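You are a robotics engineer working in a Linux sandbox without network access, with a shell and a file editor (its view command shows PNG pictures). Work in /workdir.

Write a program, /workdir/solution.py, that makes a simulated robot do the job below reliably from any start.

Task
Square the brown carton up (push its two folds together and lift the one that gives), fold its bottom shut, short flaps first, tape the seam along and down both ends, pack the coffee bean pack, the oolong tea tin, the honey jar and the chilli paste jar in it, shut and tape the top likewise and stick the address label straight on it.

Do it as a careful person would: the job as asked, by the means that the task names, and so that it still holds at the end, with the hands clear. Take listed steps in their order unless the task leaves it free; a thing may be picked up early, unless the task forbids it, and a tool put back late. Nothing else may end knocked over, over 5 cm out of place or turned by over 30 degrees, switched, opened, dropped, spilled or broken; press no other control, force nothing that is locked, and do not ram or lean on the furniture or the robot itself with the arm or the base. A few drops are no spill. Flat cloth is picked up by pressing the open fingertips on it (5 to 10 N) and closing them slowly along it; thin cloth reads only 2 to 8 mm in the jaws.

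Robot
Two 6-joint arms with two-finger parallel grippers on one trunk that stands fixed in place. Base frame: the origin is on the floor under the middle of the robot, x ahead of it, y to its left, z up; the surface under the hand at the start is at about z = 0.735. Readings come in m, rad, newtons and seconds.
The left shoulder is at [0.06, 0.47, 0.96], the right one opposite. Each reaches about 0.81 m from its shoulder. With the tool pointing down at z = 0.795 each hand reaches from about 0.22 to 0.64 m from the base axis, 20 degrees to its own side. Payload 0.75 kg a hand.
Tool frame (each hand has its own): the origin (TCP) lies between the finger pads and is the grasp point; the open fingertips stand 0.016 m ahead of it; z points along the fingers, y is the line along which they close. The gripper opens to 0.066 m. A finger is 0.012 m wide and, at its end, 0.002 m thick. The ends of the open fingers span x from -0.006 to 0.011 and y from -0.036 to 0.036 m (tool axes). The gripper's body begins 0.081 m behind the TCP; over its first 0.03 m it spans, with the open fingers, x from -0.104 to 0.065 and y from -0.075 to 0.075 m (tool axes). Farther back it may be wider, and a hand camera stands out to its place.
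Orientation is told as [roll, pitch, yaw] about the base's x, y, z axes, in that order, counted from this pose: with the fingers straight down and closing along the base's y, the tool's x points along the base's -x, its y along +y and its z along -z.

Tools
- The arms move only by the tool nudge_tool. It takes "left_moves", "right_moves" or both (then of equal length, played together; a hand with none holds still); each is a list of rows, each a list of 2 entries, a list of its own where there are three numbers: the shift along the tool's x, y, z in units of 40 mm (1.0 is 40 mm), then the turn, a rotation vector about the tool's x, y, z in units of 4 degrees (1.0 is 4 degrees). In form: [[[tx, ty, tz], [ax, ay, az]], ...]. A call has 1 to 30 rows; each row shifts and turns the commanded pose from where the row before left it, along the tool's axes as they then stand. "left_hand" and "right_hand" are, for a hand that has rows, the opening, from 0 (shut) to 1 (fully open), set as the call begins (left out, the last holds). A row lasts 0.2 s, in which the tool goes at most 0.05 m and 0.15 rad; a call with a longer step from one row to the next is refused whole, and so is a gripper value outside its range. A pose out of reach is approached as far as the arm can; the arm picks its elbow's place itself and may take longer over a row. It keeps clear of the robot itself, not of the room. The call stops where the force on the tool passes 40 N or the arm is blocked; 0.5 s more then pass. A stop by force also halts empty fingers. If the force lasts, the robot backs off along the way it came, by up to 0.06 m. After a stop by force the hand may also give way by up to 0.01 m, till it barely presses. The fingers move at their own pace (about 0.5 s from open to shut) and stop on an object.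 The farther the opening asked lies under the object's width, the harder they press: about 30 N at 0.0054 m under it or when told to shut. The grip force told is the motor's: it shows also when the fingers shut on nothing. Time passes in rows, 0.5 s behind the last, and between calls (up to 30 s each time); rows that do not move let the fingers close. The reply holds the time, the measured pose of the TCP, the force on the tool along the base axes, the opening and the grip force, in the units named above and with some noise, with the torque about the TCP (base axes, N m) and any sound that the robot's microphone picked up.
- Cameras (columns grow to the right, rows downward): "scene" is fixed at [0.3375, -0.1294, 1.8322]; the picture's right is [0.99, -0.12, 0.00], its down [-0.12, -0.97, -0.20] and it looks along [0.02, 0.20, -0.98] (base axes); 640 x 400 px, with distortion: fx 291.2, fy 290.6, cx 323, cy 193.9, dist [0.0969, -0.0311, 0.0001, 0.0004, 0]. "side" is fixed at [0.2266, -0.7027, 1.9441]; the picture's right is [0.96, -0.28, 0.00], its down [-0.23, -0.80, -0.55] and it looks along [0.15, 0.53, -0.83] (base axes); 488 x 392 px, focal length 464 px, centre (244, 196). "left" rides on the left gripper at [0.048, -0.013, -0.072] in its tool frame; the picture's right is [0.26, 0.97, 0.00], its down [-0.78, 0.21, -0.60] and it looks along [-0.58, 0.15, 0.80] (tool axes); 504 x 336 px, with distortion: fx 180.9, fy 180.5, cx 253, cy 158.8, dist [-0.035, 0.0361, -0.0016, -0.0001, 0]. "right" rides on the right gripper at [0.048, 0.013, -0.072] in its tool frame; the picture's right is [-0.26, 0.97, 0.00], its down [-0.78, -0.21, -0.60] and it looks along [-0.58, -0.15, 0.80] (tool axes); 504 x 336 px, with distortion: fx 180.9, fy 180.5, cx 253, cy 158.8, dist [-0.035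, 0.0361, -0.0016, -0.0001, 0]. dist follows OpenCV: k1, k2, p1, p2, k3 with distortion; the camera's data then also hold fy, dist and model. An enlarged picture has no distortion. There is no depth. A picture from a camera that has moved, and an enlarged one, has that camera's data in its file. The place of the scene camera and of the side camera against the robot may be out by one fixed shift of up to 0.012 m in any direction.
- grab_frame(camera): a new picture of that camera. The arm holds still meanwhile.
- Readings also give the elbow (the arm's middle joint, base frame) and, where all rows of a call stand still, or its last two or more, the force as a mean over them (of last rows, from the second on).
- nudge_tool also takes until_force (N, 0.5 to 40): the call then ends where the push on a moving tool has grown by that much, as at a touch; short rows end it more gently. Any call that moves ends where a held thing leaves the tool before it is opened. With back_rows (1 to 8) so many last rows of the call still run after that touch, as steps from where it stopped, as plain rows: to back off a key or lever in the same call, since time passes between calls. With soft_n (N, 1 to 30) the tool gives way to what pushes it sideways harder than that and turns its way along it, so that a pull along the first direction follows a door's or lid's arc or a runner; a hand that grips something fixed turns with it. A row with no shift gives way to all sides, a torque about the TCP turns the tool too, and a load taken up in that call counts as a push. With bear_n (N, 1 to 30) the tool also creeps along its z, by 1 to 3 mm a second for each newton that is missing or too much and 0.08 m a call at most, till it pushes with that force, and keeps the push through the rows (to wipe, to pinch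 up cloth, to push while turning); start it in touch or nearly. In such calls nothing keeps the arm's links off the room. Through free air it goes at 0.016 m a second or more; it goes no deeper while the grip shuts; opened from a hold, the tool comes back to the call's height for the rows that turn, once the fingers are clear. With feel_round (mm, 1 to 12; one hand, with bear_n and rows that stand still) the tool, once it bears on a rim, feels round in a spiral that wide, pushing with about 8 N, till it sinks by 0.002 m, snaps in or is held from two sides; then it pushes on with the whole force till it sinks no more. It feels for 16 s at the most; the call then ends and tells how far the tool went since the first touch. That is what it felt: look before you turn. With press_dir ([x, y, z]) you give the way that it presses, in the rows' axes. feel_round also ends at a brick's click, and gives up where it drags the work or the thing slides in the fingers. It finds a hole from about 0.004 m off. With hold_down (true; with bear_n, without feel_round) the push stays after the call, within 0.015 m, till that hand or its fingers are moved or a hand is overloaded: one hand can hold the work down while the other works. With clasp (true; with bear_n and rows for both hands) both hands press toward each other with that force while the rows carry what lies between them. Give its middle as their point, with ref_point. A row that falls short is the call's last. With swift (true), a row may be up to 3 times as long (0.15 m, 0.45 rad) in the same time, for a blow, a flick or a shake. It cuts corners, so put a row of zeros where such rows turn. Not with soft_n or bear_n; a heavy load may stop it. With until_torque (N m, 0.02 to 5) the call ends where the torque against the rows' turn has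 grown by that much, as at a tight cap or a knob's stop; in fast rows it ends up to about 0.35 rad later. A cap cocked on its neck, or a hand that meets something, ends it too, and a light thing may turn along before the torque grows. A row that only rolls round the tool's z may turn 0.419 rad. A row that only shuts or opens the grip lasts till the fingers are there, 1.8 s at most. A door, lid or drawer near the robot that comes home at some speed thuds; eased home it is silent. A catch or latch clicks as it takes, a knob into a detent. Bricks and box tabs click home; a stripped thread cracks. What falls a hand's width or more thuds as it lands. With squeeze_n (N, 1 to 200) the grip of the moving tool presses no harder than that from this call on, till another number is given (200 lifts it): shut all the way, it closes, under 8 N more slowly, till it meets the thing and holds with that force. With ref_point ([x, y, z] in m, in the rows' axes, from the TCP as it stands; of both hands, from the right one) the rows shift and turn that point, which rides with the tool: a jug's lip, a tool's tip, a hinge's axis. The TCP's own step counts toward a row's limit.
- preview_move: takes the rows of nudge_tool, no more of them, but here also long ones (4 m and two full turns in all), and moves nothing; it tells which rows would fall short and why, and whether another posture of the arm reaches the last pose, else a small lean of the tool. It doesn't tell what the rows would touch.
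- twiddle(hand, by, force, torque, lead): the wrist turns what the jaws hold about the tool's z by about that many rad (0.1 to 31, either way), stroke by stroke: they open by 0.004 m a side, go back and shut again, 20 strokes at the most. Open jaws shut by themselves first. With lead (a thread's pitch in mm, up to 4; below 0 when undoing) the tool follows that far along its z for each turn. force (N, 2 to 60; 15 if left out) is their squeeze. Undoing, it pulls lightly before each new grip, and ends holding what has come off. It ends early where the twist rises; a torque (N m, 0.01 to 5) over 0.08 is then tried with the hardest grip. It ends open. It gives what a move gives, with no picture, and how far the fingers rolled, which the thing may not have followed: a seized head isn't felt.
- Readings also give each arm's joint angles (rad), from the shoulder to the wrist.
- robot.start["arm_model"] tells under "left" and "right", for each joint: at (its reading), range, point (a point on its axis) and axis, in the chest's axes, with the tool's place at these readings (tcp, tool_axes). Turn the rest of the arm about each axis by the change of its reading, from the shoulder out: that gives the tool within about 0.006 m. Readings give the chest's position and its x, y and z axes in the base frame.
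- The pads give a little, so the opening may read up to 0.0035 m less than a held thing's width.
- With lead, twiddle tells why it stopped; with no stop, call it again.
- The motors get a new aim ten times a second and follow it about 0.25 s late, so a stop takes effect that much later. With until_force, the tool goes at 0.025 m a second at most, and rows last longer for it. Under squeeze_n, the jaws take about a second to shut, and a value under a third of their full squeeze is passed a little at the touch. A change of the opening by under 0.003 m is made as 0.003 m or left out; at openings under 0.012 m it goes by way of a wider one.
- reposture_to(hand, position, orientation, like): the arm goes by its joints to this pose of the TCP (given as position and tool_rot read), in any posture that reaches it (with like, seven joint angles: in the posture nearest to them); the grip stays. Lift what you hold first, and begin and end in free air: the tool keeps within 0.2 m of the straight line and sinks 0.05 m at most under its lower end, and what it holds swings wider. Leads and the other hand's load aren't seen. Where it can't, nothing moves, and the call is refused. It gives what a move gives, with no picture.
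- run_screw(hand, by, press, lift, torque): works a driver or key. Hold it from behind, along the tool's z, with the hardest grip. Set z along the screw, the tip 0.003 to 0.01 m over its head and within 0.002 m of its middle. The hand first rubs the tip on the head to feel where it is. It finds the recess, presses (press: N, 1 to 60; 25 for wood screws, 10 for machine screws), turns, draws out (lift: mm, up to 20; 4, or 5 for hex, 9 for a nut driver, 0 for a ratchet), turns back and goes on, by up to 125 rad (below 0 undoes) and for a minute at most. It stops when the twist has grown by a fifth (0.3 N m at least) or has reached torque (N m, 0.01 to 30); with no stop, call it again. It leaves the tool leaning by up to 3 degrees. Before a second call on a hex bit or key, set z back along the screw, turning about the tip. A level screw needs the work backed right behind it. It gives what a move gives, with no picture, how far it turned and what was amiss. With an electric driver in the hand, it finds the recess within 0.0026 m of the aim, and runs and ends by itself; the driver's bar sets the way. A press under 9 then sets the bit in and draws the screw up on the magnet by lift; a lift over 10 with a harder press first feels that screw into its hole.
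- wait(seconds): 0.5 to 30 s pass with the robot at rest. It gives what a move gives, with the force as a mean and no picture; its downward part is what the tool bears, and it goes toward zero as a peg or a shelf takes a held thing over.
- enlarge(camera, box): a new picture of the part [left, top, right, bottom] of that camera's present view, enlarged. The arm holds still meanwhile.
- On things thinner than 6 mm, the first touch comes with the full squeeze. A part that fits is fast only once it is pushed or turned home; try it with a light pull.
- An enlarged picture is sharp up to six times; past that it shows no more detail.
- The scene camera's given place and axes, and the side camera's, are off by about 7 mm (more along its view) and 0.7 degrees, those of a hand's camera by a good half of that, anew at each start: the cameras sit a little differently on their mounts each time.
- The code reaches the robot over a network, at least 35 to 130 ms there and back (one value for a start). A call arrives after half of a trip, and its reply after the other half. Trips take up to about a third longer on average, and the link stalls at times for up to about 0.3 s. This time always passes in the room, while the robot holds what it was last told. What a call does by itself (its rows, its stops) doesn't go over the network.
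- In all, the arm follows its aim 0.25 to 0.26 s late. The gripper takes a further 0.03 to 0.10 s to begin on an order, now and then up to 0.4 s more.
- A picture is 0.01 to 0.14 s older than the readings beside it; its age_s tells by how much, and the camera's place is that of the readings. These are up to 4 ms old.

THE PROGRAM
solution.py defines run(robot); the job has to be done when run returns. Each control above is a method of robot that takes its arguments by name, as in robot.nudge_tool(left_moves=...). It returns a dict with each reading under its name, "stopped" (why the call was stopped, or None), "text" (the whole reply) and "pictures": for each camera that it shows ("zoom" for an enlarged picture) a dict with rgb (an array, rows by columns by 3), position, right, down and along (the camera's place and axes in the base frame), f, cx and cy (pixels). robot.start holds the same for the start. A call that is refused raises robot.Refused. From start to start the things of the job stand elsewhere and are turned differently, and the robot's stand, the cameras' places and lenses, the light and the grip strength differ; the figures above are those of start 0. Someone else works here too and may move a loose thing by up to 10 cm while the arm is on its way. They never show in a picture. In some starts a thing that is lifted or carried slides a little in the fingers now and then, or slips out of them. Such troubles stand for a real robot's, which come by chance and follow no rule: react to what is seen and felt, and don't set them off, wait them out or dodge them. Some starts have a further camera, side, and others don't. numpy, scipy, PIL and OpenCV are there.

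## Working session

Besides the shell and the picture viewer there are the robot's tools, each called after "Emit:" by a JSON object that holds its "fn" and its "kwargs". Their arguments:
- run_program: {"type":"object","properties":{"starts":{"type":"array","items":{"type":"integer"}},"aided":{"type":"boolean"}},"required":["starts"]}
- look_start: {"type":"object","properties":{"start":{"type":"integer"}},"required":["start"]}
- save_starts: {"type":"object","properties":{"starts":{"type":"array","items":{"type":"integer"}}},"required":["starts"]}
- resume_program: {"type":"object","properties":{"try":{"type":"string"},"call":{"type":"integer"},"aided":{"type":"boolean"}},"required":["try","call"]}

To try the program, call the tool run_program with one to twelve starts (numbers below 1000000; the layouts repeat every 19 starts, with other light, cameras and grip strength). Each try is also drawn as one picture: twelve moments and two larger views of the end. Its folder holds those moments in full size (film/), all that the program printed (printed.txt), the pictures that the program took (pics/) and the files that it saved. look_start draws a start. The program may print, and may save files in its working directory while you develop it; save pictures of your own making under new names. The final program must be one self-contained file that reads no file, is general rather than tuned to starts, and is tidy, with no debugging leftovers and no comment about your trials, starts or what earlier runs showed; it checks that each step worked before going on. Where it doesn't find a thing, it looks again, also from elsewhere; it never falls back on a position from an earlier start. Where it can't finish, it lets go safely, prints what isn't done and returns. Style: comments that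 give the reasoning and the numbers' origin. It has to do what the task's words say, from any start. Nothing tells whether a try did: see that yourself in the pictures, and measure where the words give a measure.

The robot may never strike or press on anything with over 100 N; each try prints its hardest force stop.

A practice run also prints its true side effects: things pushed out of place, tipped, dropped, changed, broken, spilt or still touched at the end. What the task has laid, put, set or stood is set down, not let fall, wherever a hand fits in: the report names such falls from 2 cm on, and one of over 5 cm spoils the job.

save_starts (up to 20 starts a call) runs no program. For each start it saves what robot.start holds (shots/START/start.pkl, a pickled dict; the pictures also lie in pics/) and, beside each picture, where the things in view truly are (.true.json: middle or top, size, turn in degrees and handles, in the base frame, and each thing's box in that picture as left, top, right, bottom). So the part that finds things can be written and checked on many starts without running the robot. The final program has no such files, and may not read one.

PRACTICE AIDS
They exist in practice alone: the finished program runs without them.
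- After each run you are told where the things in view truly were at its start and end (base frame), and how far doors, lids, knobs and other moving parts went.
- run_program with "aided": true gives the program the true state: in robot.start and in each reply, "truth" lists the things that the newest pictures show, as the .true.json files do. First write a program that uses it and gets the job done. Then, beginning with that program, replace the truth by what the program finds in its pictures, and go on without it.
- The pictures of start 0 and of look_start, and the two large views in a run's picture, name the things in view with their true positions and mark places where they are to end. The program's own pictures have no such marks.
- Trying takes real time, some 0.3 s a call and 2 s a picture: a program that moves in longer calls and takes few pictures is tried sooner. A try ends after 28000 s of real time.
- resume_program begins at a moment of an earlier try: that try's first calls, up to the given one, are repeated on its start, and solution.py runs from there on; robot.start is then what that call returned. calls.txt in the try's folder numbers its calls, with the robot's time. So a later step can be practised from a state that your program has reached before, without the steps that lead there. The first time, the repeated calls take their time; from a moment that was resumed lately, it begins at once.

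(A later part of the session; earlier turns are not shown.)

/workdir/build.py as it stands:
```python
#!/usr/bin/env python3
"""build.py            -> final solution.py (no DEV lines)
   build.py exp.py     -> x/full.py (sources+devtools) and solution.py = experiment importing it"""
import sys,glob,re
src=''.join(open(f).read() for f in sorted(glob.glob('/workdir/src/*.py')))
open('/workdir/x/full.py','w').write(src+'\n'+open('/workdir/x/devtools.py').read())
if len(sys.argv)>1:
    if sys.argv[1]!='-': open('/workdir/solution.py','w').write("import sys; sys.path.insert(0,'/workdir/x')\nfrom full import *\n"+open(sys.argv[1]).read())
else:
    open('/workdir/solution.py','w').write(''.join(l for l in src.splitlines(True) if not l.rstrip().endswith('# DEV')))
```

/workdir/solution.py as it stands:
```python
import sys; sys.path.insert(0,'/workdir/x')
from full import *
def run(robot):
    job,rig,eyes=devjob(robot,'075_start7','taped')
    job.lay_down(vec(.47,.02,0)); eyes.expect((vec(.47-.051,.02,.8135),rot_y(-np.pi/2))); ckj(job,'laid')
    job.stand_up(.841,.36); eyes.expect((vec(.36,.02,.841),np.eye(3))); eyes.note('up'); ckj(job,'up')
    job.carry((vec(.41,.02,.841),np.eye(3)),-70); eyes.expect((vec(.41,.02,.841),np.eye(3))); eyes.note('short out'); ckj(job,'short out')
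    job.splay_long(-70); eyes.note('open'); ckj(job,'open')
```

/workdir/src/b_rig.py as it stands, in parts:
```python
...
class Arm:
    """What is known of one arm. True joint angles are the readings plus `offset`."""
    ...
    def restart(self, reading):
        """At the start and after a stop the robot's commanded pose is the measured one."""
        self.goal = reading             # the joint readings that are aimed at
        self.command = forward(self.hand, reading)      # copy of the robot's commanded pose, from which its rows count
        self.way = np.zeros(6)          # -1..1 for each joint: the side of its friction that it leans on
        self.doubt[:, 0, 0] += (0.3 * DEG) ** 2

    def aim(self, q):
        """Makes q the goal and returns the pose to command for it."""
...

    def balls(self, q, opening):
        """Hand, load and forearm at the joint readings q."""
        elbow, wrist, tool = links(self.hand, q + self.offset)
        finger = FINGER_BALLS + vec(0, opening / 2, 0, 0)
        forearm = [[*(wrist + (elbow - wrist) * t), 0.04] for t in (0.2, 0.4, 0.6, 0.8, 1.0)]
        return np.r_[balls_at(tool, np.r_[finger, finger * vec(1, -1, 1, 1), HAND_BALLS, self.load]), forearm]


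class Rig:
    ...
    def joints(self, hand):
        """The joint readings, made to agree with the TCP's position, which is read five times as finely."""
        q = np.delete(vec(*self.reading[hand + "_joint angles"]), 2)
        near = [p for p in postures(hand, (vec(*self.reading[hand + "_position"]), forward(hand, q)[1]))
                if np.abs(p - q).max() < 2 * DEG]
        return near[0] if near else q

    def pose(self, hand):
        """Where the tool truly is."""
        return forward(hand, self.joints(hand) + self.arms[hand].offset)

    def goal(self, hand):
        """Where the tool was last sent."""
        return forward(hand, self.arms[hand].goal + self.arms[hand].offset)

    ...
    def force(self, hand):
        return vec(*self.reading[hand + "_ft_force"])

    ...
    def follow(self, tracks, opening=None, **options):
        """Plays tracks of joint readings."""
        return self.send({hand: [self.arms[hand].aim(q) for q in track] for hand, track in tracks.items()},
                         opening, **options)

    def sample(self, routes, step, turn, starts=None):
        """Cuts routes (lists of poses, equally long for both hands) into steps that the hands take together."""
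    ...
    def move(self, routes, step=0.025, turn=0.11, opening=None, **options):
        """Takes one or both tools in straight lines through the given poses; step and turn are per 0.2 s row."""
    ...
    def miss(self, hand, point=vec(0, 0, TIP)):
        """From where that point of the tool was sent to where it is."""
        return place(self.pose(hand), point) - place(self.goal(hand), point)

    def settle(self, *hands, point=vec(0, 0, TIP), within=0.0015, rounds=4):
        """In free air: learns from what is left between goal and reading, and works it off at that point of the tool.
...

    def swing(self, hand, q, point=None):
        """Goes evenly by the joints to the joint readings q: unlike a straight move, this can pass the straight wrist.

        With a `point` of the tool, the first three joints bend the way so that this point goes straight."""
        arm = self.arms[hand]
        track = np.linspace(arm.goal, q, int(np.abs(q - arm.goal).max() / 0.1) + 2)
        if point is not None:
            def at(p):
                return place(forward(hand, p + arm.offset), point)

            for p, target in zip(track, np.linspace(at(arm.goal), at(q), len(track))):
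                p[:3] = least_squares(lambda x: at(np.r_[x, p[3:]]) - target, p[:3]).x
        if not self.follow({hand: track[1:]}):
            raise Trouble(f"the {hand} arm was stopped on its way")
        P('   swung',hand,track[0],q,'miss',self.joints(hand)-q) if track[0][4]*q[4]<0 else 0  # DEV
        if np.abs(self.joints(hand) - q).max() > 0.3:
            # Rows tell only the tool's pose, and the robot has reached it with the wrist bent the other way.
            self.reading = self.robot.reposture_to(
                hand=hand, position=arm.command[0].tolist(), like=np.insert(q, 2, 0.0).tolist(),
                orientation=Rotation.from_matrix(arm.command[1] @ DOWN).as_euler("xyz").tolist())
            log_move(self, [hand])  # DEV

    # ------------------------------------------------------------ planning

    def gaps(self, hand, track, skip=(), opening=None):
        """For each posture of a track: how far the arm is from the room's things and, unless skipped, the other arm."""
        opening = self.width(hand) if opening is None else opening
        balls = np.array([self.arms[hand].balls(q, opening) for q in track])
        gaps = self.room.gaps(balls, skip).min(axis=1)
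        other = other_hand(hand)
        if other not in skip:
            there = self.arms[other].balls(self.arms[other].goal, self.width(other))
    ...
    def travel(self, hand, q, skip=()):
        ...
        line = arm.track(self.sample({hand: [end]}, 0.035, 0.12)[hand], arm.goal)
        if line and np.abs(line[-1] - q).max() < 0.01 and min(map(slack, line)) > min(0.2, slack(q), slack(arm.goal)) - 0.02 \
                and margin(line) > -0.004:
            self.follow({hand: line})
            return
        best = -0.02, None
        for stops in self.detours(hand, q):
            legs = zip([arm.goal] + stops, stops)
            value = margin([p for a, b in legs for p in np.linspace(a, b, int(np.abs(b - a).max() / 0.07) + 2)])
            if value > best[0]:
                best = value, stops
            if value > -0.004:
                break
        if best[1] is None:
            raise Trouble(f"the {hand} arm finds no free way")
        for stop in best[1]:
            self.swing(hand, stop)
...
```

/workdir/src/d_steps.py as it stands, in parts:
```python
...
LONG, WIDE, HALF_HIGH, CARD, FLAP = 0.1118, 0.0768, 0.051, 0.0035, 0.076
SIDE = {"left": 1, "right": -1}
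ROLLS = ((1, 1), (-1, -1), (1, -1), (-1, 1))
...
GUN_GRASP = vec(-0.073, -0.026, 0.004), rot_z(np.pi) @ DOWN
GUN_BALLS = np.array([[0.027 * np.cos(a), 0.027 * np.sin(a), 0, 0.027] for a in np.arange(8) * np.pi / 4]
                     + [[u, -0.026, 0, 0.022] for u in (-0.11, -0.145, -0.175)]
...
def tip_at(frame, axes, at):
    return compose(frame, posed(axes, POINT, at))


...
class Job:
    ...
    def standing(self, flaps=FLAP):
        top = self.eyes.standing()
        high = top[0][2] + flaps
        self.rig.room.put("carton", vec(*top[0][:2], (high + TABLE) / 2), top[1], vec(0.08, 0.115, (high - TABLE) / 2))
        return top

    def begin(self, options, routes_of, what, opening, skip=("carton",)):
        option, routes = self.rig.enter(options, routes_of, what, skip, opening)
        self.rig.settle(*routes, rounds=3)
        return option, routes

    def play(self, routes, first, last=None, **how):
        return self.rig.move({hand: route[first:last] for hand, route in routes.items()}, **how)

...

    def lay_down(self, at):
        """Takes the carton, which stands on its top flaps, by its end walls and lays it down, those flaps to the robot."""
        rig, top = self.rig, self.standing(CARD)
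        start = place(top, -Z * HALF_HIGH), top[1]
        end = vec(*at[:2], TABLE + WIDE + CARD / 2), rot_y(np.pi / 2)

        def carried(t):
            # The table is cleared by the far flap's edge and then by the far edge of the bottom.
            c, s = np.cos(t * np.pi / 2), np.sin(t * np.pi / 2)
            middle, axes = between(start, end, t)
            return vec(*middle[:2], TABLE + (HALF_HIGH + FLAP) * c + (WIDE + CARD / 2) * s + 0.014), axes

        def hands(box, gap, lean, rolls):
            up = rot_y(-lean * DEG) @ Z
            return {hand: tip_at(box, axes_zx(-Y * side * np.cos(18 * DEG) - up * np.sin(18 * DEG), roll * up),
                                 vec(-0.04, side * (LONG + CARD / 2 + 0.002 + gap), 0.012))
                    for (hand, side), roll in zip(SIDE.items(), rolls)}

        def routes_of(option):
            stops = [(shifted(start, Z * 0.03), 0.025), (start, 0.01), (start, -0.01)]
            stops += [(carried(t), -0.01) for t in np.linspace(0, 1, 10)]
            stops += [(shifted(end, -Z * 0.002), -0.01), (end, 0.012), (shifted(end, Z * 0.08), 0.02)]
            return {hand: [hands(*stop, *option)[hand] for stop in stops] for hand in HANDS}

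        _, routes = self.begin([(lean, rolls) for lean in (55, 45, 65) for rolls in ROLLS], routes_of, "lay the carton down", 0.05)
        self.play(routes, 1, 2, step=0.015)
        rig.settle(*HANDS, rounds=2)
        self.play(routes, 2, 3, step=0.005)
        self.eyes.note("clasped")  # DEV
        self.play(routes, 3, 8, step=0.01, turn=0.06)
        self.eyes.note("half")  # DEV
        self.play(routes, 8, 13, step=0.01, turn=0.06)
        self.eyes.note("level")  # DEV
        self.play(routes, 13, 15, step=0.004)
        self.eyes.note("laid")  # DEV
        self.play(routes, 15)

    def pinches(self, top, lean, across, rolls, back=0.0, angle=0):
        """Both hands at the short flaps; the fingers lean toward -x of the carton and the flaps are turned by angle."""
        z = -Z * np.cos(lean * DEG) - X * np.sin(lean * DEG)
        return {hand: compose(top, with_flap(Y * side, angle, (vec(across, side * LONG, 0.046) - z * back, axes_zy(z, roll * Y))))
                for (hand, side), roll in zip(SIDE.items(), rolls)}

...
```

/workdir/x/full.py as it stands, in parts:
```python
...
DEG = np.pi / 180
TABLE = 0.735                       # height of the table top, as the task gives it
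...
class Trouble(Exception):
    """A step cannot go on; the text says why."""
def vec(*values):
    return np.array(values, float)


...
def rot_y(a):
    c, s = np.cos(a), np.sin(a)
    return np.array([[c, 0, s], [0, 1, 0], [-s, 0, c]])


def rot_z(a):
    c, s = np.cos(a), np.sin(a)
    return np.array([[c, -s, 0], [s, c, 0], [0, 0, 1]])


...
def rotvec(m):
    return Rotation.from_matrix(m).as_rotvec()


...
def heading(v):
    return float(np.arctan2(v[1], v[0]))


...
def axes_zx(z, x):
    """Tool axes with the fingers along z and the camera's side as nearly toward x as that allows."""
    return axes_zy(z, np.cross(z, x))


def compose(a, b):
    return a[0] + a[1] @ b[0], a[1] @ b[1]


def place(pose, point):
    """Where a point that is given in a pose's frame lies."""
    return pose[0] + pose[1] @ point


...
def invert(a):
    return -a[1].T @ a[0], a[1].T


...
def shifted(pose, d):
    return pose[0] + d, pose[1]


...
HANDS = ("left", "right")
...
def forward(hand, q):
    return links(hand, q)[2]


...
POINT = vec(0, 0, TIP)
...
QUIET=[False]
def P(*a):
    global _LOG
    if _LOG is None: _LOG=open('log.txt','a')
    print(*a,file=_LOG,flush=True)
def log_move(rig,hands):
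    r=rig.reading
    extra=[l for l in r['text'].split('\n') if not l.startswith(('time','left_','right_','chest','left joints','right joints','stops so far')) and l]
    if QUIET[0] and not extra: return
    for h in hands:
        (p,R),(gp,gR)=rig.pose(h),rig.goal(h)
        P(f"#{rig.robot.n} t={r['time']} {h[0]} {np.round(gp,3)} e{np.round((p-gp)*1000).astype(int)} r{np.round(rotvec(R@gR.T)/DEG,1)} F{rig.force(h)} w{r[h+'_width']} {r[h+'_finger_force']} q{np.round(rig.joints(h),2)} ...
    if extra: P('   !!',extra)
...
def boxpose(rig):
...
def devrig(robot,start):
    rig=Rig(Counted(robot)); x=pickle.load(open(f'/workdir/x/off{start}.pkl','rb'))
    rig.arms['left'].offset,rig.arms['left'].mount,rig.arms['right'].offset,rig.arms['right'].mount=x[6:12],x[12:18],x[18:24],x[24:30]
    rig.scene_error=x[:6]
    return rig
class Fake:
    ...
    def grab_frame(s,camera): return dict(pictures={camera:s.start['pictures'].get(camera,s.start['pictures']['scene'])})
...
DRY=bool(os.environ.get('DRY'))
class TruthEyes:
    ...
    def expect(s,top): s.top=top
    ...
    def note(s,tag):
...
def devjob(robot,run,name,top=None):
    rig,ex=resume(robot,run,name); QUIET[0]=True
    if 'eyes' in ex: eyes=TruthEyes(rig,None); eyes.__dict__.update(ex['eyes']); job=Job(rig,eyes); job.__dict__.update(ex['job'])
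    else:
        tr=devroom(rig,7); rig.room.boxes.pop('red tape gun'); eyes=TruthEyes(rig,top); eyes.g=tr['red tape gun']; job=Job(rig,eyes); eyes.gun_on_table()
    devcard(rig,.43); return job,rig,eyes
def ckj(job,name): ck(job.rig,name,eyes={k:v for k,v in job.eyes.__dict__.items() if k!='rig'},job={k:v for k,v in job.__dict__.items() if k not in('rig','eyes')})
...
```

```bash
cd /workdir
python3 - <<'E'
s=open('src/b_rig.py').read()
a=s.index('    def swing(self'); b=s.index('    # ------------------------------------------------------------ planning')
s=s[:a]+'''    def swing(self, hand, q, point=None):
        """Goes evenly by the joints to the joint readings q: unlike a straight move, this can pass the straight wrist.

        With a `point` of the tool, the first three joints bend the way so that this point goes straight."""
        arm = self.arms[hand]
        track = np.linspace(arm.goal, q, int(np.abs(q - arm.goal).max() / 0.1) + 2)
        if point is not None:
            def at(p):
                return place(forward(hand, p + arm.offset), point)

            for p, target in zip(track, np.linspace(at(arm.goal), at(q), len(track))):
                p[:3] = least_squares(lambda x: at(np.r_[x, p[3:]]) - target, p[:3]).x
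        rest = [p for p in track[1:] if p[4] * q[4] > 0.2 * abs(q[4])] or [q]
        if arm.goal[4] * q[4] < 0:
            # Rows tell only the tool's pose, which does not fix the joints near the straight wrist. That piece of the
            # way, 0.2 rad to either side, is left to the robot's own move by the joints.
            first = [p for p in track[1:] if p[4] * q[4] < -0.2 * abs(q[4])]
            if first and not self.follow({hand: first}):
                raise Trouble(f"the {hand} arm was stopped on its way")
            arm.command = arm.aim(rest[0])
            self.reading = self.robot.reposture_to(
                hand=hand, position=arm.command[0].tolist(), like=np.insert(rest[0], 2, 0.0).tolist(),
                orientation=Rotation.from_matrix(arm.command[1] @ DOWN).as_euler("xyz").tolist())
            log_move(self, [hand])  # DEV
        else:
            rest = track[1:]
        if self.reading["stopped"] or not self.follow({hand: rest}):
            arm.restart(self.joints(hand))
            raise Trouble(f"the {hand} arm was stopped on its way")

'''+s[b:]
open('/tmp/b_alt.py','w').write(s)
E
grep -c . /tmp/b_alt.py; grep -h -A1 'refused' runs/074_start7/log.txt | head -0
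```

```text
305
```

```bash
cd /workdir; python3 - <<'E'
s=open('src/b_rig.py').read()
s=s.replace('''    def balls(self, q, opening):''','''    @staticmethod
    def sweep(start, end):
        """Closely spaced joint readings from start to end, each joint turning its own way.

        Rows tell only the tool's pose, which does not fix the forearm's roll while the wrist is straight. So that roll
        waits there, the hand's roll standing in for it, and the straight wrist itself is stepped over in one row."""
        track = np.linspace(start, end, 400)
        share = np.cumsum(np.clip(np.abs(track[:, 4]) - 0.1, 0.001, 0.4))
        late = start[3] + (end[3] - start[3]) * (share - share[0]) / (share[-1] - share[0]) - track[:, 3]
        track += np.outer(late, vec(0, 0, 0, 1, 0, -1))
        kept = [start]
        for q in track[np.abs(track[:, 4]) > 0.045]:
            if np.abs(q - kept[-1]).max() > 0.085 or abs(q[4]) < 0.05 < abs(kept[-1][4]) or q[4] * kept[-1][4] < 0:
                kept.append(q)
        return np.array(kept[1:] + [end])

    def balls(self, q, opening):''')
open('src/b_rig.py','w').write(s)
E
cat > e1.py <<'E'
def run(robot):
    rig=devrig(robot,7); rng=np.random.default_rng(1); h='left'; arm=rig.arms[h]
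    res=[]
    for rep in range(3):
        q0=vec(.2,-.3,1.6,rng.uniform(-1.5,1.5),rng.uniform(.3,.8),rng.uniform(-1,1)); QUIET[0]=True; rig.swing(h,q0); q0=arm.goal
        for k in range(12):
            q=q0+vec(*rng.uniform(-.4,.4,3),rng.uniform(-1.5,1.5),0,rng.uniform(-1.2,1.2)); q[4]=-rng.uniform(.25,.9)
            out=[]
            for tr in (np.linspace(q0,q,int(np.abs(q-q0).max()/.1)+2)[1:],Arm.sweep(q0,q)):
                poses=rig.sample({h:[forward(h,p) for p in tr]},.048,.145,{h:arm.command})[h]; c=arm.command; rows=[]
                for p in poses[:30]:
                    s,t=compose(invert(c),p); rows.append([(s/.04).tolist(),(rotvec(t)/(4*DEG)).tolist()]); c=p
                r=robot.preview_move(left_moves=rows) if not DRY else {'text':''}
                out.append((len(tr),len(poses),r['text'][:110].replace('\n',' ')))
            P(np.round(q[3:]-q0[3:],1),out)
E
./build.py e1.py; ./dry 7
```

```text
dry ok, rows 57
```

```bash
cd /workdir; python3 - <<'E'
s=open('src/d_steps.py').read()
a=s.index('    def lay_down(self'); b=s.index('    def pinches(')
s=s[:a]+'''    def lay_down(self, at):
        """Takes the carton, which stands on its top flaps, by its end walls and lays it down, those flaps to the robot."""
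        rig, top = self.rig, self.standing(CARD)
        pivot = vec(-0.04, 0, -0.026)
        edge = vec(WIDE + CARD / 2, 0, -2 * HALF_HIGH - FLAP)
        start, end = place(top, edge) * vec(1, 1, 0), vec(at[0] - HALF_HIGH - FLAP, at[1], 0)

        def hands(angle, gap, up, rolls):
            t = min(angle / 55, 1)
            axes = rot_z(heading(top[1][:, 0]) * (1 - t))
            middle = start + (end - start) * t + Z * (TABLE + up) + axes @ rot_y(angle * DEG) @ (pivot - edge)
            lean = rot_y((min(angle, 60) - 45) * DEG) @ Z
            return {hand: tip_at((middle, axes), axes_zx(-Y * side * np.cos(18 * DEG) - lean * np.sin(18 * DEG), roll * lean),
                                 Y * side * (LONG + CARD / 2 + 0.002 + gap))
                    for (hand, side), roll in zip(SIDE.items(), rolls)}

        def routes_of(rolls):
            stops = [(0, 0.025, 0.03), (0, 0.008, 0), (0, -0.014, 0)] + [(a, -0.014, 0.006) for a in (5, 15, 25, 35, 45, 55)]
            stops += [(a, -0.014, 0) for a in (65, 75, 85, 90)] + [(90, 0.012, 0), (90, 0.02, 0.08)]
            return {hand: [hands(*stop, rolls)[hand] for stop in stops] for hand in HANDS}

        _, routes = self.begin(ROLLS, routes_of, "lay the carton down", 0)
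        self.play(routes, 1, 2, step=0.015)
        rig.settle(*HANDS, rounds=2)
        self.play(routes, 2, 3, step=0.005)
        self.eyes.note("clasped")  # DEV
        for k in range(3, 13):  # DEV
            self.play(routes, k, k + 1, step=0.008); self.eyes.note(k)  # DEV
            if not DRY and max(abs(rig.miss(h)[1]) for h in HANDS) < .003: raise Trouble('lost')  # DEV
        self.play(routes, 13)

'''+s[b:]
s=s.replace("track = np.linspace(arm.goal, q,","XX")
open('src/d_steps.py','w').write(s)
s=open('src/b_rig.py').read()
s=s.replace("track = np.linspace(arm.goal, q, int(np.abs(q - arm.goal).max() / 0.1) + 2)","track = arm.sweep(arm.goal, q)").replace("np.linspace(at(arm.goal), at(q), len(track))","np.linspace(at(arm.goal), at(q), len(track) + 1)[1:]").replace("if not self.follow({hand: track[1:]}):","if not self.follow({hand: track}):")
s=s.replace("        P('   swung',hand,track[0],q,'miss',self.joints(hand)-q) if track[0][4]*q[4]<0 else 0  # DEV\n","")
s=s.replace("[p for a, b in legs for p in np.linspace(a, b, int(np.abs(b - a).max() / 0.07) + 2)]","[p for a, b in legs for p in arm.sweep(a, b)]")
open('src/b_rig.py','w').write(s)
s=open('e1.py').read()
s=s.replace("    rig=devrig(robot,7); rng","""    job,rig,eyes=devjob(robot,'075_start7','taped')
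    try: job.lay_down(vec(.47,.02,0)); eyes.expect((vec(.47-.051,.02,.8135),rot_y(-np.pi/2))); ckj(job,'laid')
    except Trouble as e: P(e)
    rig.move({'left':shifted(rig.goal('left'),Z*.1+Y*.1)}); rng""").replace("range(12)","range(8)")
open('e1.py','w').write(s)
E
./build.py e1.py; ./dry 7; grep CHOICE /tmp/dry/log.txt
```

```text
dry ok, rows 174
   CHOICE lay the carton down 1.0 (-1, -1)
```

Emit:
{"fn": "resume_program", "kwargs": {"try": "075_start7", "call": 257, "aided": true}}

```text
start 7: the program ran to its end; ended at 404 s after 70 calls; force stops 0; side effects: none; picture: runs/077_start7/film.png
truly, at the start (base frame, m): brown carton middle [0.361, 0.13, 0.737], turned -91.0 degrees; coffee bean pack middle [0.369, 0.528, 0.779], turned -28.0 degrees; brown carton inside top [0.316, 0.131, 0.813], turned -91.0 degrees; oolong tea tin middle [0.449, 0.486, 0.776], turned -28.0 degrees; honey jar middle [0.327, 0.449, 0.771], turned -28.0 degrees; chilli paste jar middle [0.406, 0.406, 0.765], turned -28.0 degrees; address label middle [0.394, -0.356, 0.81], turned -90.0 degrees; label feeder middle [0.42, -0.356, 0.772], turned -90.0 degrees; red tape gun middle [0.419, -0.195, 0.764], turned 4.0 degrees; flat produce tray middle [0.388, 0.467, 0.742], turned -28.0 degrees; brown carton left bottom flap middle [0.276, 0.166, 0.743], turned to 0.0 degrees (shut 90.0, open 0.0); brown carton left wall middle [0.361, 0.165, 0.743], turned to 2.0 degrees (shut 90.0, open 0.0); brown carton front bottom flap middle [0.272, 0.131, 0.737], turned to 0.0 degrees (shut 90.0, open 0.0)
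truly, at the end (base frame, m): brown carton middle [0.422, 0.013, 0.861], turned 87.0 degrees; coffee bean pack middle [0.369, 0.528, 0.779], turned -28.0 degrees; brown carton inside top [0.345, 0.017, 0.906], turned 87.0 degrees; oolong tea tin middle [0.449, 0.486, 0.776], turned -28.0 degrees; honey jar middle [0.327, 0.449, 0.771], turned -28.0 degrees; chilli paste jar middle [0.406, 0.406, 0.765], turned -28.0 degrees; address label middle [0.394, -0.356, 0.81], turned -90.0 degrees; brown carton left bottom flap middle [0.341, -0.058, 0.908], turned to 90.0 degrees (shut 90.0, open 0.0); brown carton left wall middle [0.339, -0.096, 0.861], turned to 90.5 degrees (shut 90.0, open 0.0); brown carton front bottom flap middle [0.384, 0.015, 0.912], turned to 90.2 degrees (shut 90.0, open 0.0); brown carton back bottom flap middle [0.306, 0.017, 0.912], turned to 90.3 degrees (shut 90.0, open 0.0); brown carton left top flap middle [0.339, -0.096, 0.777], turned to 0.0 degrees (shut 90.0, open 0.0); brown carton back wall middle [0.268, 0.019, 0.861], turned to 89.5 degrees (shut 90.0, open 0.0); brown carton right bottom flap middle [0.349, 0.089, 0.908], turned to 90.0 degrees (shut 90.0, open 0.0); red tape gun middle [0.418, -0.19, 0.764], turned 6.0 degrees; brown carton back top flap middle [0.269, 0.019, 0.773], turned to 0.6 degrees (shut 90.0, open 0.0)
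truly, parts that move: brown carton left bottom flap turns from 90 (shut) to 0 (open) degrees: 0 at the start, 0 to 90 on the way, 90 at the end; brown carton left wall turns from 90 (shut) to 0 (open) degrees: 2 at the start, 2 to 90.5 on the way, 90.5 at the end; brown carton front bottom flap turns from 90 (shut) to 0 (open) degrees: 0 at the start, 0 to 90.2 on the way, 90.2 at the end; brown carton right bottom flap turns from 90 (shut) to 0 (open) degrees: 90 at the start, 90 to 90 on the way, 90 at the end; brown carton right wall turns from 90 (shut) to 0 (open) degrees: 90.5 at the start, 90.5 to 90.5 on the way, 90.5 at the end; brown carton left top flap turns from 90 (shut) to 0 (open) degrees: -0 at the start, -0 to -0 on the way, 0 at the end; brown carton back bottom flap turns from 90 (shut) to 0 (open) degrees: 90.3 at the start, 90.3 to 90.3 on the way, 90.3 at the end; brown carton back wall turns from 90 (shut) to 0 (open) degrees: 89.5 at the start, 89.5 to 89.5 on the way, 89.5 at the end
```

```bash
cd /workdir; cut -c1-170 runs/077_start7/log.txt | head -12; python3 - <<'E'
import re
L=[l for l in open('/workdir/runs/077_start7/log.txt') if l.startswith('[')]
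print(L[0][:300])
for l in L: print(l[:18],[('ok' if 'short' not in t and 'out of' not in t else t[:90]) for t in re.findall(r"\d+, \d+, (.*?)\)(?:,|\])",l)])
E
```

```text
   TOP [0.4056 0.019  0.9123] -0.1
   CHOICE lay the carton down 1.0 (-1, -1)
   > clasped:  box [0.419 0.018 0.861] 90 tilt 0 [12. 14.  1.] [ 13. -13.  -1.] [0.0, 0.0]
   > 3:  box [0.417 0.018 0.869] 90 tilt 3 [10. 13. -5.] [ 12. -13.  -8.] [0.0, 0.0]
   > 4:  box [0.414 0.018 0.879] 91 tilt 13 [ 8. 13. -5.] [ 11. -13.  -7.] [0.0, 0.0]
   > 5:  box [0.396 0.017 0.878] 90 tilt 16 [ 8. 13. -6.] [ 10. -14.  -6.] [0.0, 0.0]
   > 6:  box [0.355 0.018 0.861] 88 tilt 0 [-2. -0. -1.] [-1.  0. -0.] [0.0, 0.0]
lost
[ 1.  -1.4 -0.2] [(14, 14, 'every row is in reach'), (18, 18, 'every row is in reach')]
[-0.5 -1.2  0.7] [(13, 13, 'every row is in reach'), (15, 15, 'every row is in reach')]
[-0.9 -1.5 -0.6] [(16, 29, 'every row is in reach'), (18, 19, 'every row is in reach')]
[ 1.4 -1.4  0.5] [(14, 27, 'every row is in reach'), (23, 26, 'every row is in reach')]
[ 1.  -1.4 -0.2] [(14, 14, 'every row is in reach'), (18, 18, 'every row is in reach')]

[ 1.  -1.4 -0.2] [ ['ok', 'ok']
[-0.5 -1.2  0.7] [ ['ok', 'ok']
[-0.9 -1.5 -0.6] [ ['ok', 'ok']
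[ 1.4 -1.4  0.5] [ ['ok', 'ok']
[ 0.  -1.4 -0.9] [ ['ok', 'ok']
[-1.4 -1.3  0.1] [ ['ok', 'ok']
[ 0.3 -1.6 -0.6] [ ['ok', 'ok']
[-1.1 -1.5  0.8] [ ['ok', 'ok']
[ 1.1 -1.   0.9] [ ['ok', 'ok']
[ 0.7 -0.8  0.8] [ ['ok', 'ok']
[ 1.4 -1.  -0.8] [ ['ok', 'ok']
[-1.4 -1.2  0.4] [ ['ok', 'ok']
[-0.8 -0.8  0.6] [ ['ok', 'ok']
[-1.  -0.9 -0.3] [ ['ok', 'ok']
[-1.5 -0.9 -0.6] [ ['ok', 'ok']
[ 0.7 -0.9  0.4] [ ['ok', 'ok']
[ 1.5 -1.  -0.6] [ ['ok', 'ok']
[ 0.6 -1.1 -0.9] [ ['ok', 'ok']
[ 0.3 -1.3  0.8] [ ['ok', 'ok']
[-1.2 -1.1 -0.7] [ ['ok', 'ok']
[ 1.4 -1.4  0.7] [ ['ok', 'ok']
[ 0.6 -0.9  0. ] [ ['ok', 'ok']
[ 0.  -1.1  0.7] [ ['ok', 'ok']
[ 1.4 -1.1 -0.2] [ ['ok', 'ok']
```

```bash
cd /workdir; cat > e1.py <<'E'
def run(robot):
    job,rig,eyes=devjob(robot,'075_start7','taped')
    def trial(sq=.014,tilt=18,op=0,spin=1,slide=0,pivot=vec(-.04,0,-.026),lift=.006,d0=-45,angs=(5,15,25,30)):
        top=job.standing(CARD); edge=vec(WIDE+CARD/2,0,-2*HALF_HIGH-FLAP); start=place(top,edge)*vec(1,1,0)
        def hands(a,gap,up,rolls):
            m=start-X*slide*a/30+Z*(TABLE+up)+top[1]@rot_y(a*DEG)@(pivot-edge); lean=rot_y((a*spin+d0)*DEG)@Z
            return {h:tip_at((m,top[1]),axes_zx(-Y*s*np.cos(tilt*DEG)-lean*np.sin(tilt*DEG),r*lean),Y*s*(LONG+CARD/2+.002+gap)) for (h,s),r in zip(SIDE.items(),rolls)}
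        stops=[(0,.025,.03),(0,.008,0),(0,-sq,0)]+[(a,-sq,lift) for a in angs]+[(angs[1],-sq,0),(0,-sq,0),(0,.012,0),(0,.025,.03)]
        _,routes=job.begin(ROLLS[1:],lambda o:{h:[hands(*s,o)[h] for s in stops] for h in HANDS},'t',op)
        job.play(routes,1,2,step=.015); rig.settle(*HANDS,rounds=2); out=[]
        for k in range(2,3+len(angs)):
            job.play(routes,k,k+1,step=.008)
            if DRY: continue
            rig.robot.grab_frame(camera='scene'); B=boxpose(rig); t=B[1][:,0]*np.sign(B[1][1,0]); z=B[1][:,1]*np.sign(B[1][2,1]); R=np.c_[np.cross(t,z),t,z]
            loc=[R.T@(place(rig.pose(h),POINT)-B[0])*1000 for h in HANDS]
            P('    ',stops[k][0],'tilt %.0f'%(np.arcsin(z[0])/DEG),*[np.round(l).astype(int) for l in loc],*[np.round(rig.force(h)).astype(int) for h in HANDS],*[np.round(rig.miss(h)*1000).astype(int) for h in HANDS])
            if max(l[2] for l in loc)>40+(pivot[2]+.026)*1000: break
        job.play(routes,3+len(angs)+(k<4),step=.008)
    for kw in (dict(),dict(sq=.007),dict(spin=0,d0=0,slide=.04),dict(tilt=8,pivot=vec(-.04,0,-.03),d0=-20,spin=0),dict(op=.03,d0=-15,sq=.01),dict(slide=.04,lift=.014,sq=.01)):
        P(kw)
        try: trial(**kw)
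        except Trouble as e: P(e)
E
./build.py e1.py; ./dry 7; grep CHOICE /tmp/dry/log.txt
```

```text
dry ok, rows 365
   CHOICE t 1.0 (-1, -1)
   CHOICE t 1.0 (-1, -1)
   CHOICE t 1.0 (-1, -1)
   CHOICE t 1.0 (-1, -1)
   CHOICE t 1.0 (-1, -1)
   CHOICE t 1.0 (-1, -1)
```

Emit:
{"fn": "resume_program", "kwargs": {"try": "075_start7", "call": 257, "aided": true}}

```text
start 7: the program ran to its end; ended at 395 s after 24 calls; force stops 0; side effects: pc carton back bottom is still touched; pc carton front bottom is still touched; picture: runs/078_start7/film.png
truly, at the start (base frame, m): brown carton middle [0.361, 0.13, 0.737], turned -91.0 degrees; coffee bean pack middle [0.369, 0.528, 0.779], turned -28.0 degrees; brown carton inside top [0.316, 0.131, 0.813], turned -91.0 degrees; oolong tea tin middle [0.449, 0.486, 0.776], turned -28.0 degrees; honey jar middle [0.327, 0.449, 0.771], turned -28.0 degrees; chilli paste jar middle [0.406, 0.406, 0.765], turned -28.0 degrees; address label middle [0.394, -0.356, 0.81], turned -90.0 degrees; label feeder middle [0.42, -0.356, 0.772], turned -90.0 degrees; red tape gun middle [0.419, -0.195, 0.764], turned 4.0 degrees; flat produce tray middle [0.388, 0.467, 0.742], turned -28.0 degrees; brown carton left bottom flap middle [0.276, 0.166, 0.743], turned to 0.0 degrees (shut 90.0, open 0.0); brown carton left wall middle [0.361, 0.165, 0.743], turned to 2.0 degrees (shut 90.0, open 0.0); brown carton front bottom flap middle [0.272, 0.131, 0.737], turned to 0.0 degrees (shut 90.0, open 0.0)
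truly, at the end (base frame, m): coffee bean pack middle [0.369, 0.528, 0.779], turned -28.0 degrees; brown carton inside top [0.426, 0.075, 0.906], turned 127.0 degrees; oolong tea tin middle [0.449, 0.486, 0.776], turned -28.0 degrees; honey jar middle [0.327, 0.449, 0.771], turned -28.0 degrees; chilli paste jar middle [0.406, 0.406, 0.765], turned -28.0 degrees; address label middle [0.394, -0.356, 0.81], turned -90.0 degrees; brown carton right bottom flap middle [0.382, 0.133, 0.908], turned to 90.0 degrees (shut 90.0, open 0.0); brown carton right wall middle [0.359, 0.163, 0.861], turned to 90.5 degrees (shut 90.0, open 0.0); brown carton front bottom flap middle [0.457, 0.098, 0.912], turned to 90.2 degrees (shut 90.0, open 0.0); brown carton back bottom flap middle [0.396, 0.05, 0.912], turned to 90.3 degrees (shut 90.0, open 0.0); brown carton right top flap middle [0.359, 0.164, 0.776], turned to 0.0 degrees (shut 90.0, open 0.0); brown carton back wall middle [0.366, 0.027, 0.861], turned to 89.5 degrees (shut 90.0, open 0.0); red tape gun middle [0.418, -0.19, 0.764], turned 6.0 degrees; brown carton left bottom flap middle [0.471, 0.016, 0.908], turned to 90.0 degrees (shut 90.0, open 0.0); brown carton left wall middle [0.494, -0.014, 0.861], turned to 90.5 degrees (shut 90.0, open 0.0); brown carton back top flap middle [0.37, 0.03, 0.773], turned to 6.7 degrees (shut 90.0, open 0.0)
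truly, parts that move: brown carton left bottom flap turns from 90 (shut) to 0 (open) degrees: 0 at the start, 0 to 90 on the way, 90 at the end; brown carton left wall turns from 90 (shut) to 0 (open) degrees: 2 at the start, 2 to 90.5 on the way, 90.5 at the end; brown carton front bottom flap turns from 90 (shut) to 0 (open) degrees: 0 at the start, 0 to 90.2 on the way, 90.2 at the end; brown carton right bottom flap turns from 90 (shut) to 0 (open) degrees: 90 at the start, 90 to 90 on the way, 90 at the end; brown carton right wall turns from 90 (shut) to 0 (open) degrees: 90.5 at the start, 90.5 to 90.5 on the way, 90.5 at the end; brown carton left top flap turns from 90 (shut) to 0 (open) degrees: -0 at the start, -0 to -0 on the way, 0 at the end; brown carton back bottom flap turns from 90 (shut) to 0 (open) degrees: 90.3 at the start, 90.3 to 90.3 on the way, 90.3 at the end; brown carton back wall turns from 90 (shut) to 0 (open) degrees: 89.5 at the start, 89.5 to 89.5 on the way, 89.5 at the end
```

```bash
cd /workdir; grep -v CHOICE runs/078_start7/log.txt | cut -c1-170
```

```text
{}
   TOP [0.4056 0.019  0.9123] -0.1
     0 tilt 0 [-40 116  26] [ -40 -114   26] [-3 25  5] [ -4 -27   7] [14 14  1] [ 14 -13   0]
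     5 tilt 3 [-40 116  26] [ -41 -113   25] [ 0 19 -3] [ -1 -20  -4] [12 13 -4] [ 13 -14  -8]
     15 tilt 13 [-40 116  27] [ -40 -114   26] [-3 18  1] [ -3 -19   1] [ 9 13 -4] [ 13 -14  -7]
     25 tilt 23 [-39 116  27] [ -39 -114   28] [-3 15  1] [ -4 -16   0] [10 13 -5] [ 11 -15  -7]
     30 tilt 0 [ 37 104  69] [  43 -101   68] [-3  1  1] [-3 -2  1] [ 0  1 -2] [ 0 -1 -2]
{'sq': 0.007}
   TOP [0.4363 0.0769 0.9122] 38.0
there is no room or reach to t
{'spin': 0, 'd0': 0, 'slide': 0.04}
   TOP [0.4363 0.0769 0.9122] 38.0
there is no room or reach to t
{'tilt': 8, 'pivot': array([-0.04,  0.  , -0.03]), 'd0': -20, 'spin': 0}
   TOP [0.4363 0.0769 0.9122] 38.0
there is no room or reach to t
{'op': 0.03, 'd0': -15, 'sq': 0.01}
   TOP [0.4363 0.0771 0.9122] 38.0
there is no room or reach to t
{'slide': 0.04, 'lift': 0.014, 'sq': 0.01}
   TOP [0.4363 0.0771 0.9122] 38.0
there is no room or reach to t
```

```bash
cd /workdir; cat > e1.py <<'E'
def run(robot):
    job,rig,eyes=devjob(robot,'075_start7','taped')
    def trial(seq,sq=.008,tilt=18,op=0,spin=1,pivot=vec(-.04,0,-.026),d0=-45):
        top=job.standing(CARD); edge=vec(WIDE+CARD/2,0,-2*HALF_HIGH-FLAP); start=place(top,edge)*vec(1,1,0)
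        def hands(a,gap,up,rolls):
            m=start+Z*(TABLE+up)+top[1]@rot_y(a*DEG)@(pivot-edge); lean=rot_y((a*spin+d0)*DEG)@Z
            return {h:tip_at((m,top[1]),axes_zx(-Y*s*np.cos(tilt*DEG)-lean*np.sin(tilt*DEG),r*lean),Y*s*(LONG+CARD/2+.002+gap)) for (h,s),r in zip(SIDE.items(),rolls)}
        stops=[(0,.025,.05),(0,.008,0),(0,-sq,0)]+[(a,-sq,l) for a,l in seq]+[(0,-sq,0),(0,.015,0),(0,.025,.05)]
        _,routes=job.begin(ROLLS[1:],lambda o:{h:[hands(*s,o)[h] for s in stops] for h in HANDS},'t',op)
        job.play(routes,1,2,step=.015); rig.settle(*HANDS,rounds=2); out=[]
        for k in range(2,3+len(seq)):
            job.play(routes,k,k+1,step=.008)
            if DRY: continue
            rig.robot.grab_frame(camera='scene'); B=boxpose(rig); t=B[1][:,0]*np.sign(B[1][1,0]); z=B[1][:,1]*np.sign(B[1][2,1]); R=np.c_[np.cross(t,z),t,z]
            loc=[R.T@(place(rig.pose(h),POINT)-B[0])*1000 for h in HANDS]
            P('    ',stops[k][::2],'tilt %.0f'%(np.arcsin(z[0])/DEG),round(B[0][2],3),*[np.round(l).astype(int) for l in loc],*[np.round(rig.force(h)).astype(int) for h in HANDS],[l for l in rig.reading['text'].split('\n') if 'heard' in l])
            if max(l[2] for l in loc)>50:
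                rig.move({h:[shifted(rig.goal(h),Y*s*.035),shifted(rig.goal(h),Y*s*.04+Z*.03)] for h,s in SIDE.items()}); return
        job.play(routes,3+len(seq),step=.008)
    for kw in (dict(seq=[(0,l) for l in (.012,.012,.018,.018,.024,.024,.03,.036,.042,.042,.042)],pivot=vec(0,0,-.045),d0=-10),
               dict(seq=[(a,.002) for a in (8,16,22,26,29,29,29,20,10)],sq=.007),
               dict(seq=[(a,.002) for a in (8,16,22,26,29,29,29,20,10)],spin=0,d0=-20,sq=.01),
               dict(seq=[(a,.002) for a in (8,16,22,26,29,29,29,20,10)],op=.03,d0=-15,sq=.01)):
        P({k:v for k,v in kw.items() if k!='seq'})
        try: trial(**kw)
        except Trouble as e: P(e)
E
./build.py e1.py; ./dry 7; grep CHOICE /tmp/dry/log.txt
```

```text
dry ok, rows 302
   CHOICE t 1.0 (-1, -1)
   CHOICE t 1.0 (-1, -1)
   CHOICE t 1.0 (-1, -1)
   CHOICE t 1.0 (-1, -1)
```

Emit:
{"fn": "resume_program", "kwargs": {"try": "075_start7", "call": 257, "aided": true}}

```text
start 7: the program ran to its end; ended at 450 s after 97 calls; force stops 0; side effects: none; picture: runs/079_start7/film.png
truly, at the start (base frame, m): brown carton middle [0.361, 0.13, 0.737], turned -91.0 degrees; coffee bean pack middle [0.369, 0.528, 0.779], turned -28.0 degrees; brown carton inside top [0.316, 0.131, 0.813], turned -91.0 degrees; oolong tea tin middle [0.449, 0.486, 0.776], turned -28.0 degrees; honey jar middle [0.327, 0.449, 0.771], turned -28.0 degrees; chilli paste jar middle [0.406, 0.406, 0.765], turned -28.0 degrees; address label middle [0.394, -0.356, 0.81], turned -90.0 degrees; label feeder middle [0.42, -0.356, 0.772], turned -90.0 degrees; red tape gun middle [0.419, -0.195, 0.764], turned 4.0 degrees; flat produce tray middle [0.388, 0.467, 0.742], turned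 -28.0 degrees; brown carton left bottom flap middle [0.276, 0.166, 0.743], turned to 0.0 degrees (shut 90.0, open 0.0); brown carton left wall middle [0.361, 0.165, 0.743], turned to 2.0 degrees (shut 90.0, open 0.0); brown carton front bottom flap middle [0.272, 0.131, 0.737], turned to 0.0 degrees (shut 90.0, open 0.0)
truly, at the end (base frame, m): brown carton middle [0.5, 0.012, 0.861], turned 90.0 degrees; coffee bean pack middle [0.369, 0.528, 0.779], turned -28.0 degrees; brown carton inside top [0.423, 0.012, 0.906], turned 90.0 degrees; oolong tea tin middle [0.449, 0.486, 0.776], turned -28.0 degrees; honey jar middle [0.327, 0.449, 0.771], turned -28.0 degrees; chilli paste jar middle [0.406, 0.406, 0.765], turned -28.0 degrees; address label middle [0.394, -0.356, 0.81], turned -90.0 degrees; brown carton right bottom flap middle [0.424, 0.085, 0.908], turned to 89.8 degrees (shut 90.0, open 0.0); brown carton left bottom flap middle [0.423, -0.062, 0.908], turned to 89.8 degrees (shut 90.0, open 0.0); brown carton right wall middle [0.423, 0.123, 0.861], turned to 90.5 degrees (shut 90.0, open 0.0); brown carton left wall middle [0.423, -0.101, 0.861], turned to 90.5 degrees (shut 90.0, open 0.0); brown carton back bottom flap middle [0.385, 0.011, 0.912], turned to 90.1 degrees (shut 90.0, open 0.0); brown carton front bottom flap middle [0.462, 0.012, 0.912], turned to 90.1 degrees (shut 90.0, open 0.0); brown carton left top flap middle [0.423, -0.101, 0.777], turned to 0.0 degrees (shut 90.0, open 0.0); red tape gun middle [0.418, -0.19, 0.764], turned 6.0 degrees; brown carton back wall middle [0.346, 0.011, 0.861], turned to 89.5 degrees (shut 90.0, open 0.0)
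truly, parts that move: brown carton left bottom flap turns from 90 (shut) to 0 (open) degrees: 0 at the start, 0 to 90 on the way, 89.8 at the end; brown carton left wall turns from 90 (shut) to 0 (open) degrees: 2 at the start, 2 to 90.5 on the way, 90.5 at the end; brown carton front bottom flap turns from 90 (shut) to 0 (open) degrees: 0 at the start, 0 to 90.2 on the way, 90.1 at the end; brown carton right bottom flap turns from 90 (shut) to 0 (open) degrees: 90 at the start, 89.8 to 90 on the way, 89.8 at the end; brown carton right wall turns from 90 (shut) to 0 (open) degrees: 90.5 at the start, 90.5 to 90.5 on the way, 90.5 at the end; brown carton left top flap turns from 90 (shut) to 0 (open) degrees: -0 at the start, -0 to -0 on the way, 0 at the end; brown carton back bottom flap turns from 90 (shut) to 0 (open) degrees: 90.3 at the start, 90.1 to 90.3 on the way, 90.1 at the end; brown carton back wall turns from 90 (shut) to 0 (open) degrees: 89.5 at the start, 89.5 to 89.5 on the way, 89.5 at the end
```

```bash
cd /workdir; grep -v CHOICE runs/079_start7/log.txt | cut -c1-170
```

```text
{'pivot': array([ 0.   ,  0.   , -0.045]), 'd0': -10}
   TOP [0.4056 0.019  0.9123] -0.1
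     (0, 0) tilt 0 0.861 [  1 117   5] [   2 -114    5] [-3 11  2] [ -3 -12   2] []
     (0, 0.012) tilt 0 0.861 [  0 117  14] [   1 -113   16] [ 2 11 -3] [  2 -10  -2] []
     (0, 0.012) tilt 0 0.861 [  0 117  14] [   1 -114   16] [ 2  9 -2] [ 3 -8 -3] []
     (0, 0.018) tilt 0 0.861 [  1 117  20] [   1 -113   22] [ 1 10 -2] [ 2 -9 -3] []
     (0, 0.018) tilt 0 0.861 [  1 117  21] [   1 -113   23] [ 2 10 -4] [ 2 -9 -3] []
     (0, 0.024) tilt 0 0.861 [  1 117  26] [   1 -113   27] [ 2 10 -2] [  2 -10  -3] []
     (0, 0.024) tilt 0 0.861 [  1 117  27] [   1 -113   28] [ 2 10 -3] [ 4 -8 -2] []
     (0, 0.03) tilt 0 0.861 [  1 117  33] [   1 -113   34] [ 2 10 -2] [ 3 -9 -2] []
     (0, 0.036) tilt 0 0.861 [  1 117  39] [   0 -113   39] [ 3 10 -2] [  1 -10  -3] []
     (0, 0.042) tilt 0 0.861 [  0 115  49] [   0 -112   50] [-1  7  0] [-1 -7 -1] []
{'sq': 0.007}
   TOP [0.4094 0.0172 0.9122] -0.4
     (0, 0) tilt 0 0.861 [-40 116  25] [ -40 -114   26] [-2 13  4] [ -4 -12   5] []
     (8, 0.002) tilt 7 0.87 [-39 117  25] [ -40 -113   26] [-1  8 -2] [-1 -8 -3] []
     (16, 0.002) tilt 15 0.877 [-39 116  26] [ -40 -114   26] [-4  9  1] [-3 -9  1] []
     (22, 0.002) tilt 21 0.881 [-39 117  26] [ -40 -114   27] [-3  7  0] [-3 -8  1] []
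     (26, 0.002) tilt 25 0.882 [-39 116  25] [ -40 -114   27] [-4  8  0] [-2 -8  1] []
     (29, 0.002) tilt 28 0.883 [-39 117  26] [ -40 -114   27] [-3  7  1] [-3 -7  1] []
     (29, 0.002) tilt 28 0.883 [-39 117  26] [ -40 -114   27] [-4  7  2] [-3 -8  0] []
     (29, 0.002) tilt 28 0.883 [-39 117  26] [ -40 -114   27] [-3  7  1] [-3 -8  2] []
     (20, 0.002) tilt 20 0.88 [-39 116  26] [ -40 -114   26] [ 4  7 -2] [ 3 -7 -3] []
     (10, 0.002) tilt 9 0.873 [-39 117  25] [ -40 -114   26] [ 3  6 -3] [ 2 -6 -3] []
{'spin': 0, 'd0': -20, 'sq': 0.01}
   TOP [0.4132 0.0152 0.9122] -0.1
     (0, 0) tilt 0 0.861 [-42 116  25] [ -40 -114   26] [-3 21  4] [ -3 -20   5] []
     (8, 0.002) tilt 4 0.869 [-42 116  25] [ -40 -114   31] [-1 13 -3] [ -1 -12  -3] []
     (16, 0.002) tilt 10 0.876 [-41 116  26] [ -40 -114   31] [-4 12  0] [ -3 -12   1] []
     (22, 0.002) tilt 13 0.88 [-42 116  26] [ -43 -114   34] [-3 11  0] [ -4 -12   1] []
     (26, 0.002) tilt 15 0.881 [-41 116  26] [ -43 -114   34] [-3 11  1] [ -4 -10   1] []
     (29, 0.002) tilt 16 0.883 [-42 116  26] [ -43 -114   34] [-4 11  0] [ -4 -11   0] []
     (29, 0.002) tilt 16 0.883 [-42 116  26] [ -42 -114   34] [-4 11  0] [ -3 -12   0] []
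     (29, 0.002) tilt 16 0.883 [-41 116  26] [ -42 -114   34] [-4 11  0] [ -4 -10   0] []
     (20, 0.002) tilt 15 0.879 [-41 116  26] [ -43 -114   31] [ 4  9 -3] [ 4 -8 -3] []
     (10, 0.002) tilt 6 0.871 [-42 117  26] [ -43 -114   31] [ 2 11 -4] [  4 -10  -2] []
{'op': 0.03, 'd0': -15, 'sq': 0.01}
   TOP [0.4233 0.0148 0.9122] 0.7
     (0, 0) tilt 0 0.861 [-40 117  26] [ -41 -114   26] [-4 21  5] [ -5 -23   6] []
     (8, 0.002) tilt 0 0.861 [-22 117  40] [ -21 -114   39] [-4 14  1] [ -3 -12   1] []
     (16, 0.002) tilt 0 0.861 [ -1 111  55] [   0 -110   55] [-3  7  3] [-4 -8  3] []
```

```bash
cd /workdir; cat > e1.py <<'E'
def run(robot):
    job,rig,eyes=devjob(robot,'075_start7','taped')
    def trial(tilt=18,d0=0,x=-.05,op=0,psi=0,sq=.008,z=-.03):
        top=job.standing(CARD)
        def hands(gap,up,r):
            lean=rot_y(d0*DEG)@Z
            return {h:tip_at(top,axes_zx(-Y*s*np.cos(tilt*DEG)-lean*np.sin(tilt*DEG),r*lean)@rot_z(psi*s*DEG),vec(x,s*(LONG+CARD/2+.002+gap),z+up)) for h,s in SIDE.items()}
        stops=[(.012,0),(-sq,0),(-sq,.016),(-sq,0),(.012,0)]
        _,routes=job.begin((-1,1),lambda o:{h:[hands(*s,o)[h] for s in stops] for h in HANDS},'t',op)
        out=[]
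        for k in (1,2):
            job.play(routes,k,k+1,step=.006)
            if DRY: return
            rig.robot.grab_frame(camera='scene'); B=boxpose(rig); t=B[1][:,0]*np.sign(B[1][1,0]); zz=B[1][:,1]*np.sign(B[1][2,1]); R=np.c_[np.cross(t,zz),t,zz]
            out.append(np.array([R.T@(place(rig.pose(h),POINT)-B[0])*1000 for h in HANDS]))
        P('RES',dict(tilt=tilt,d0=d0,x=x,op=op,psi=psi,sq=sq),'slip',np.round((out[1]-out[0])[:,2]),'y',np.round(out[1][:,1],1),'F',[round(rig.force(h)[1]) for h in HANDS])
        job.play(routes,3,step=.008)
    for kw in (dict(),dict(x=0),dict(tilt=5),dict(tilt=5,x=0),dict(tilt=12),dict(tilt=25),dict(tilt=32),dict(tilt=45),dict(tilt=18,d0=-45),dict(tilt=18,op=.03),dict(tilt=5,op=.03),
               dict(tilt=18,psi=90),dict(tilt=18,psi=90,op=.02),dict(tilt=35,psi=90,op=.02),dict(tilt=35,psi=90),dict(),dict(sq=.014)):
        try: trial(**kw)
        except Trouble as e: P('RES',kw,e)
E
./build.py e1.py; ./dry 7; grep -E 'CHOICE|RES' /tmp/dry/log.txt | cut -c1-80 | tr '\n' ';'
```

```text
dry ok, rows 311
   CHOICE t 1.0 -1;   CHOICE t 1.0 -1;   CHOICE t 1.0 -1;   CHOICE t 1.0 -1;   CHOICE t 1.0 -1;   CHOICE t 1.0 -1;   CHOICE t 1.0 -1;   CHOICE t 1.0 -1;   CHOICE t 1.0 -1;   CHOICE t 1.0 -1;   CHOICE t 1.0 -1;   CHOICE t 1.0 -1;   CHOICE t 1.0 -1;   CHOICE t 1.0 -1;   CHOICE t 1.0 -1;   CHOICE t 1.0 -1;   CHOICE t 1.0 -1;
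```

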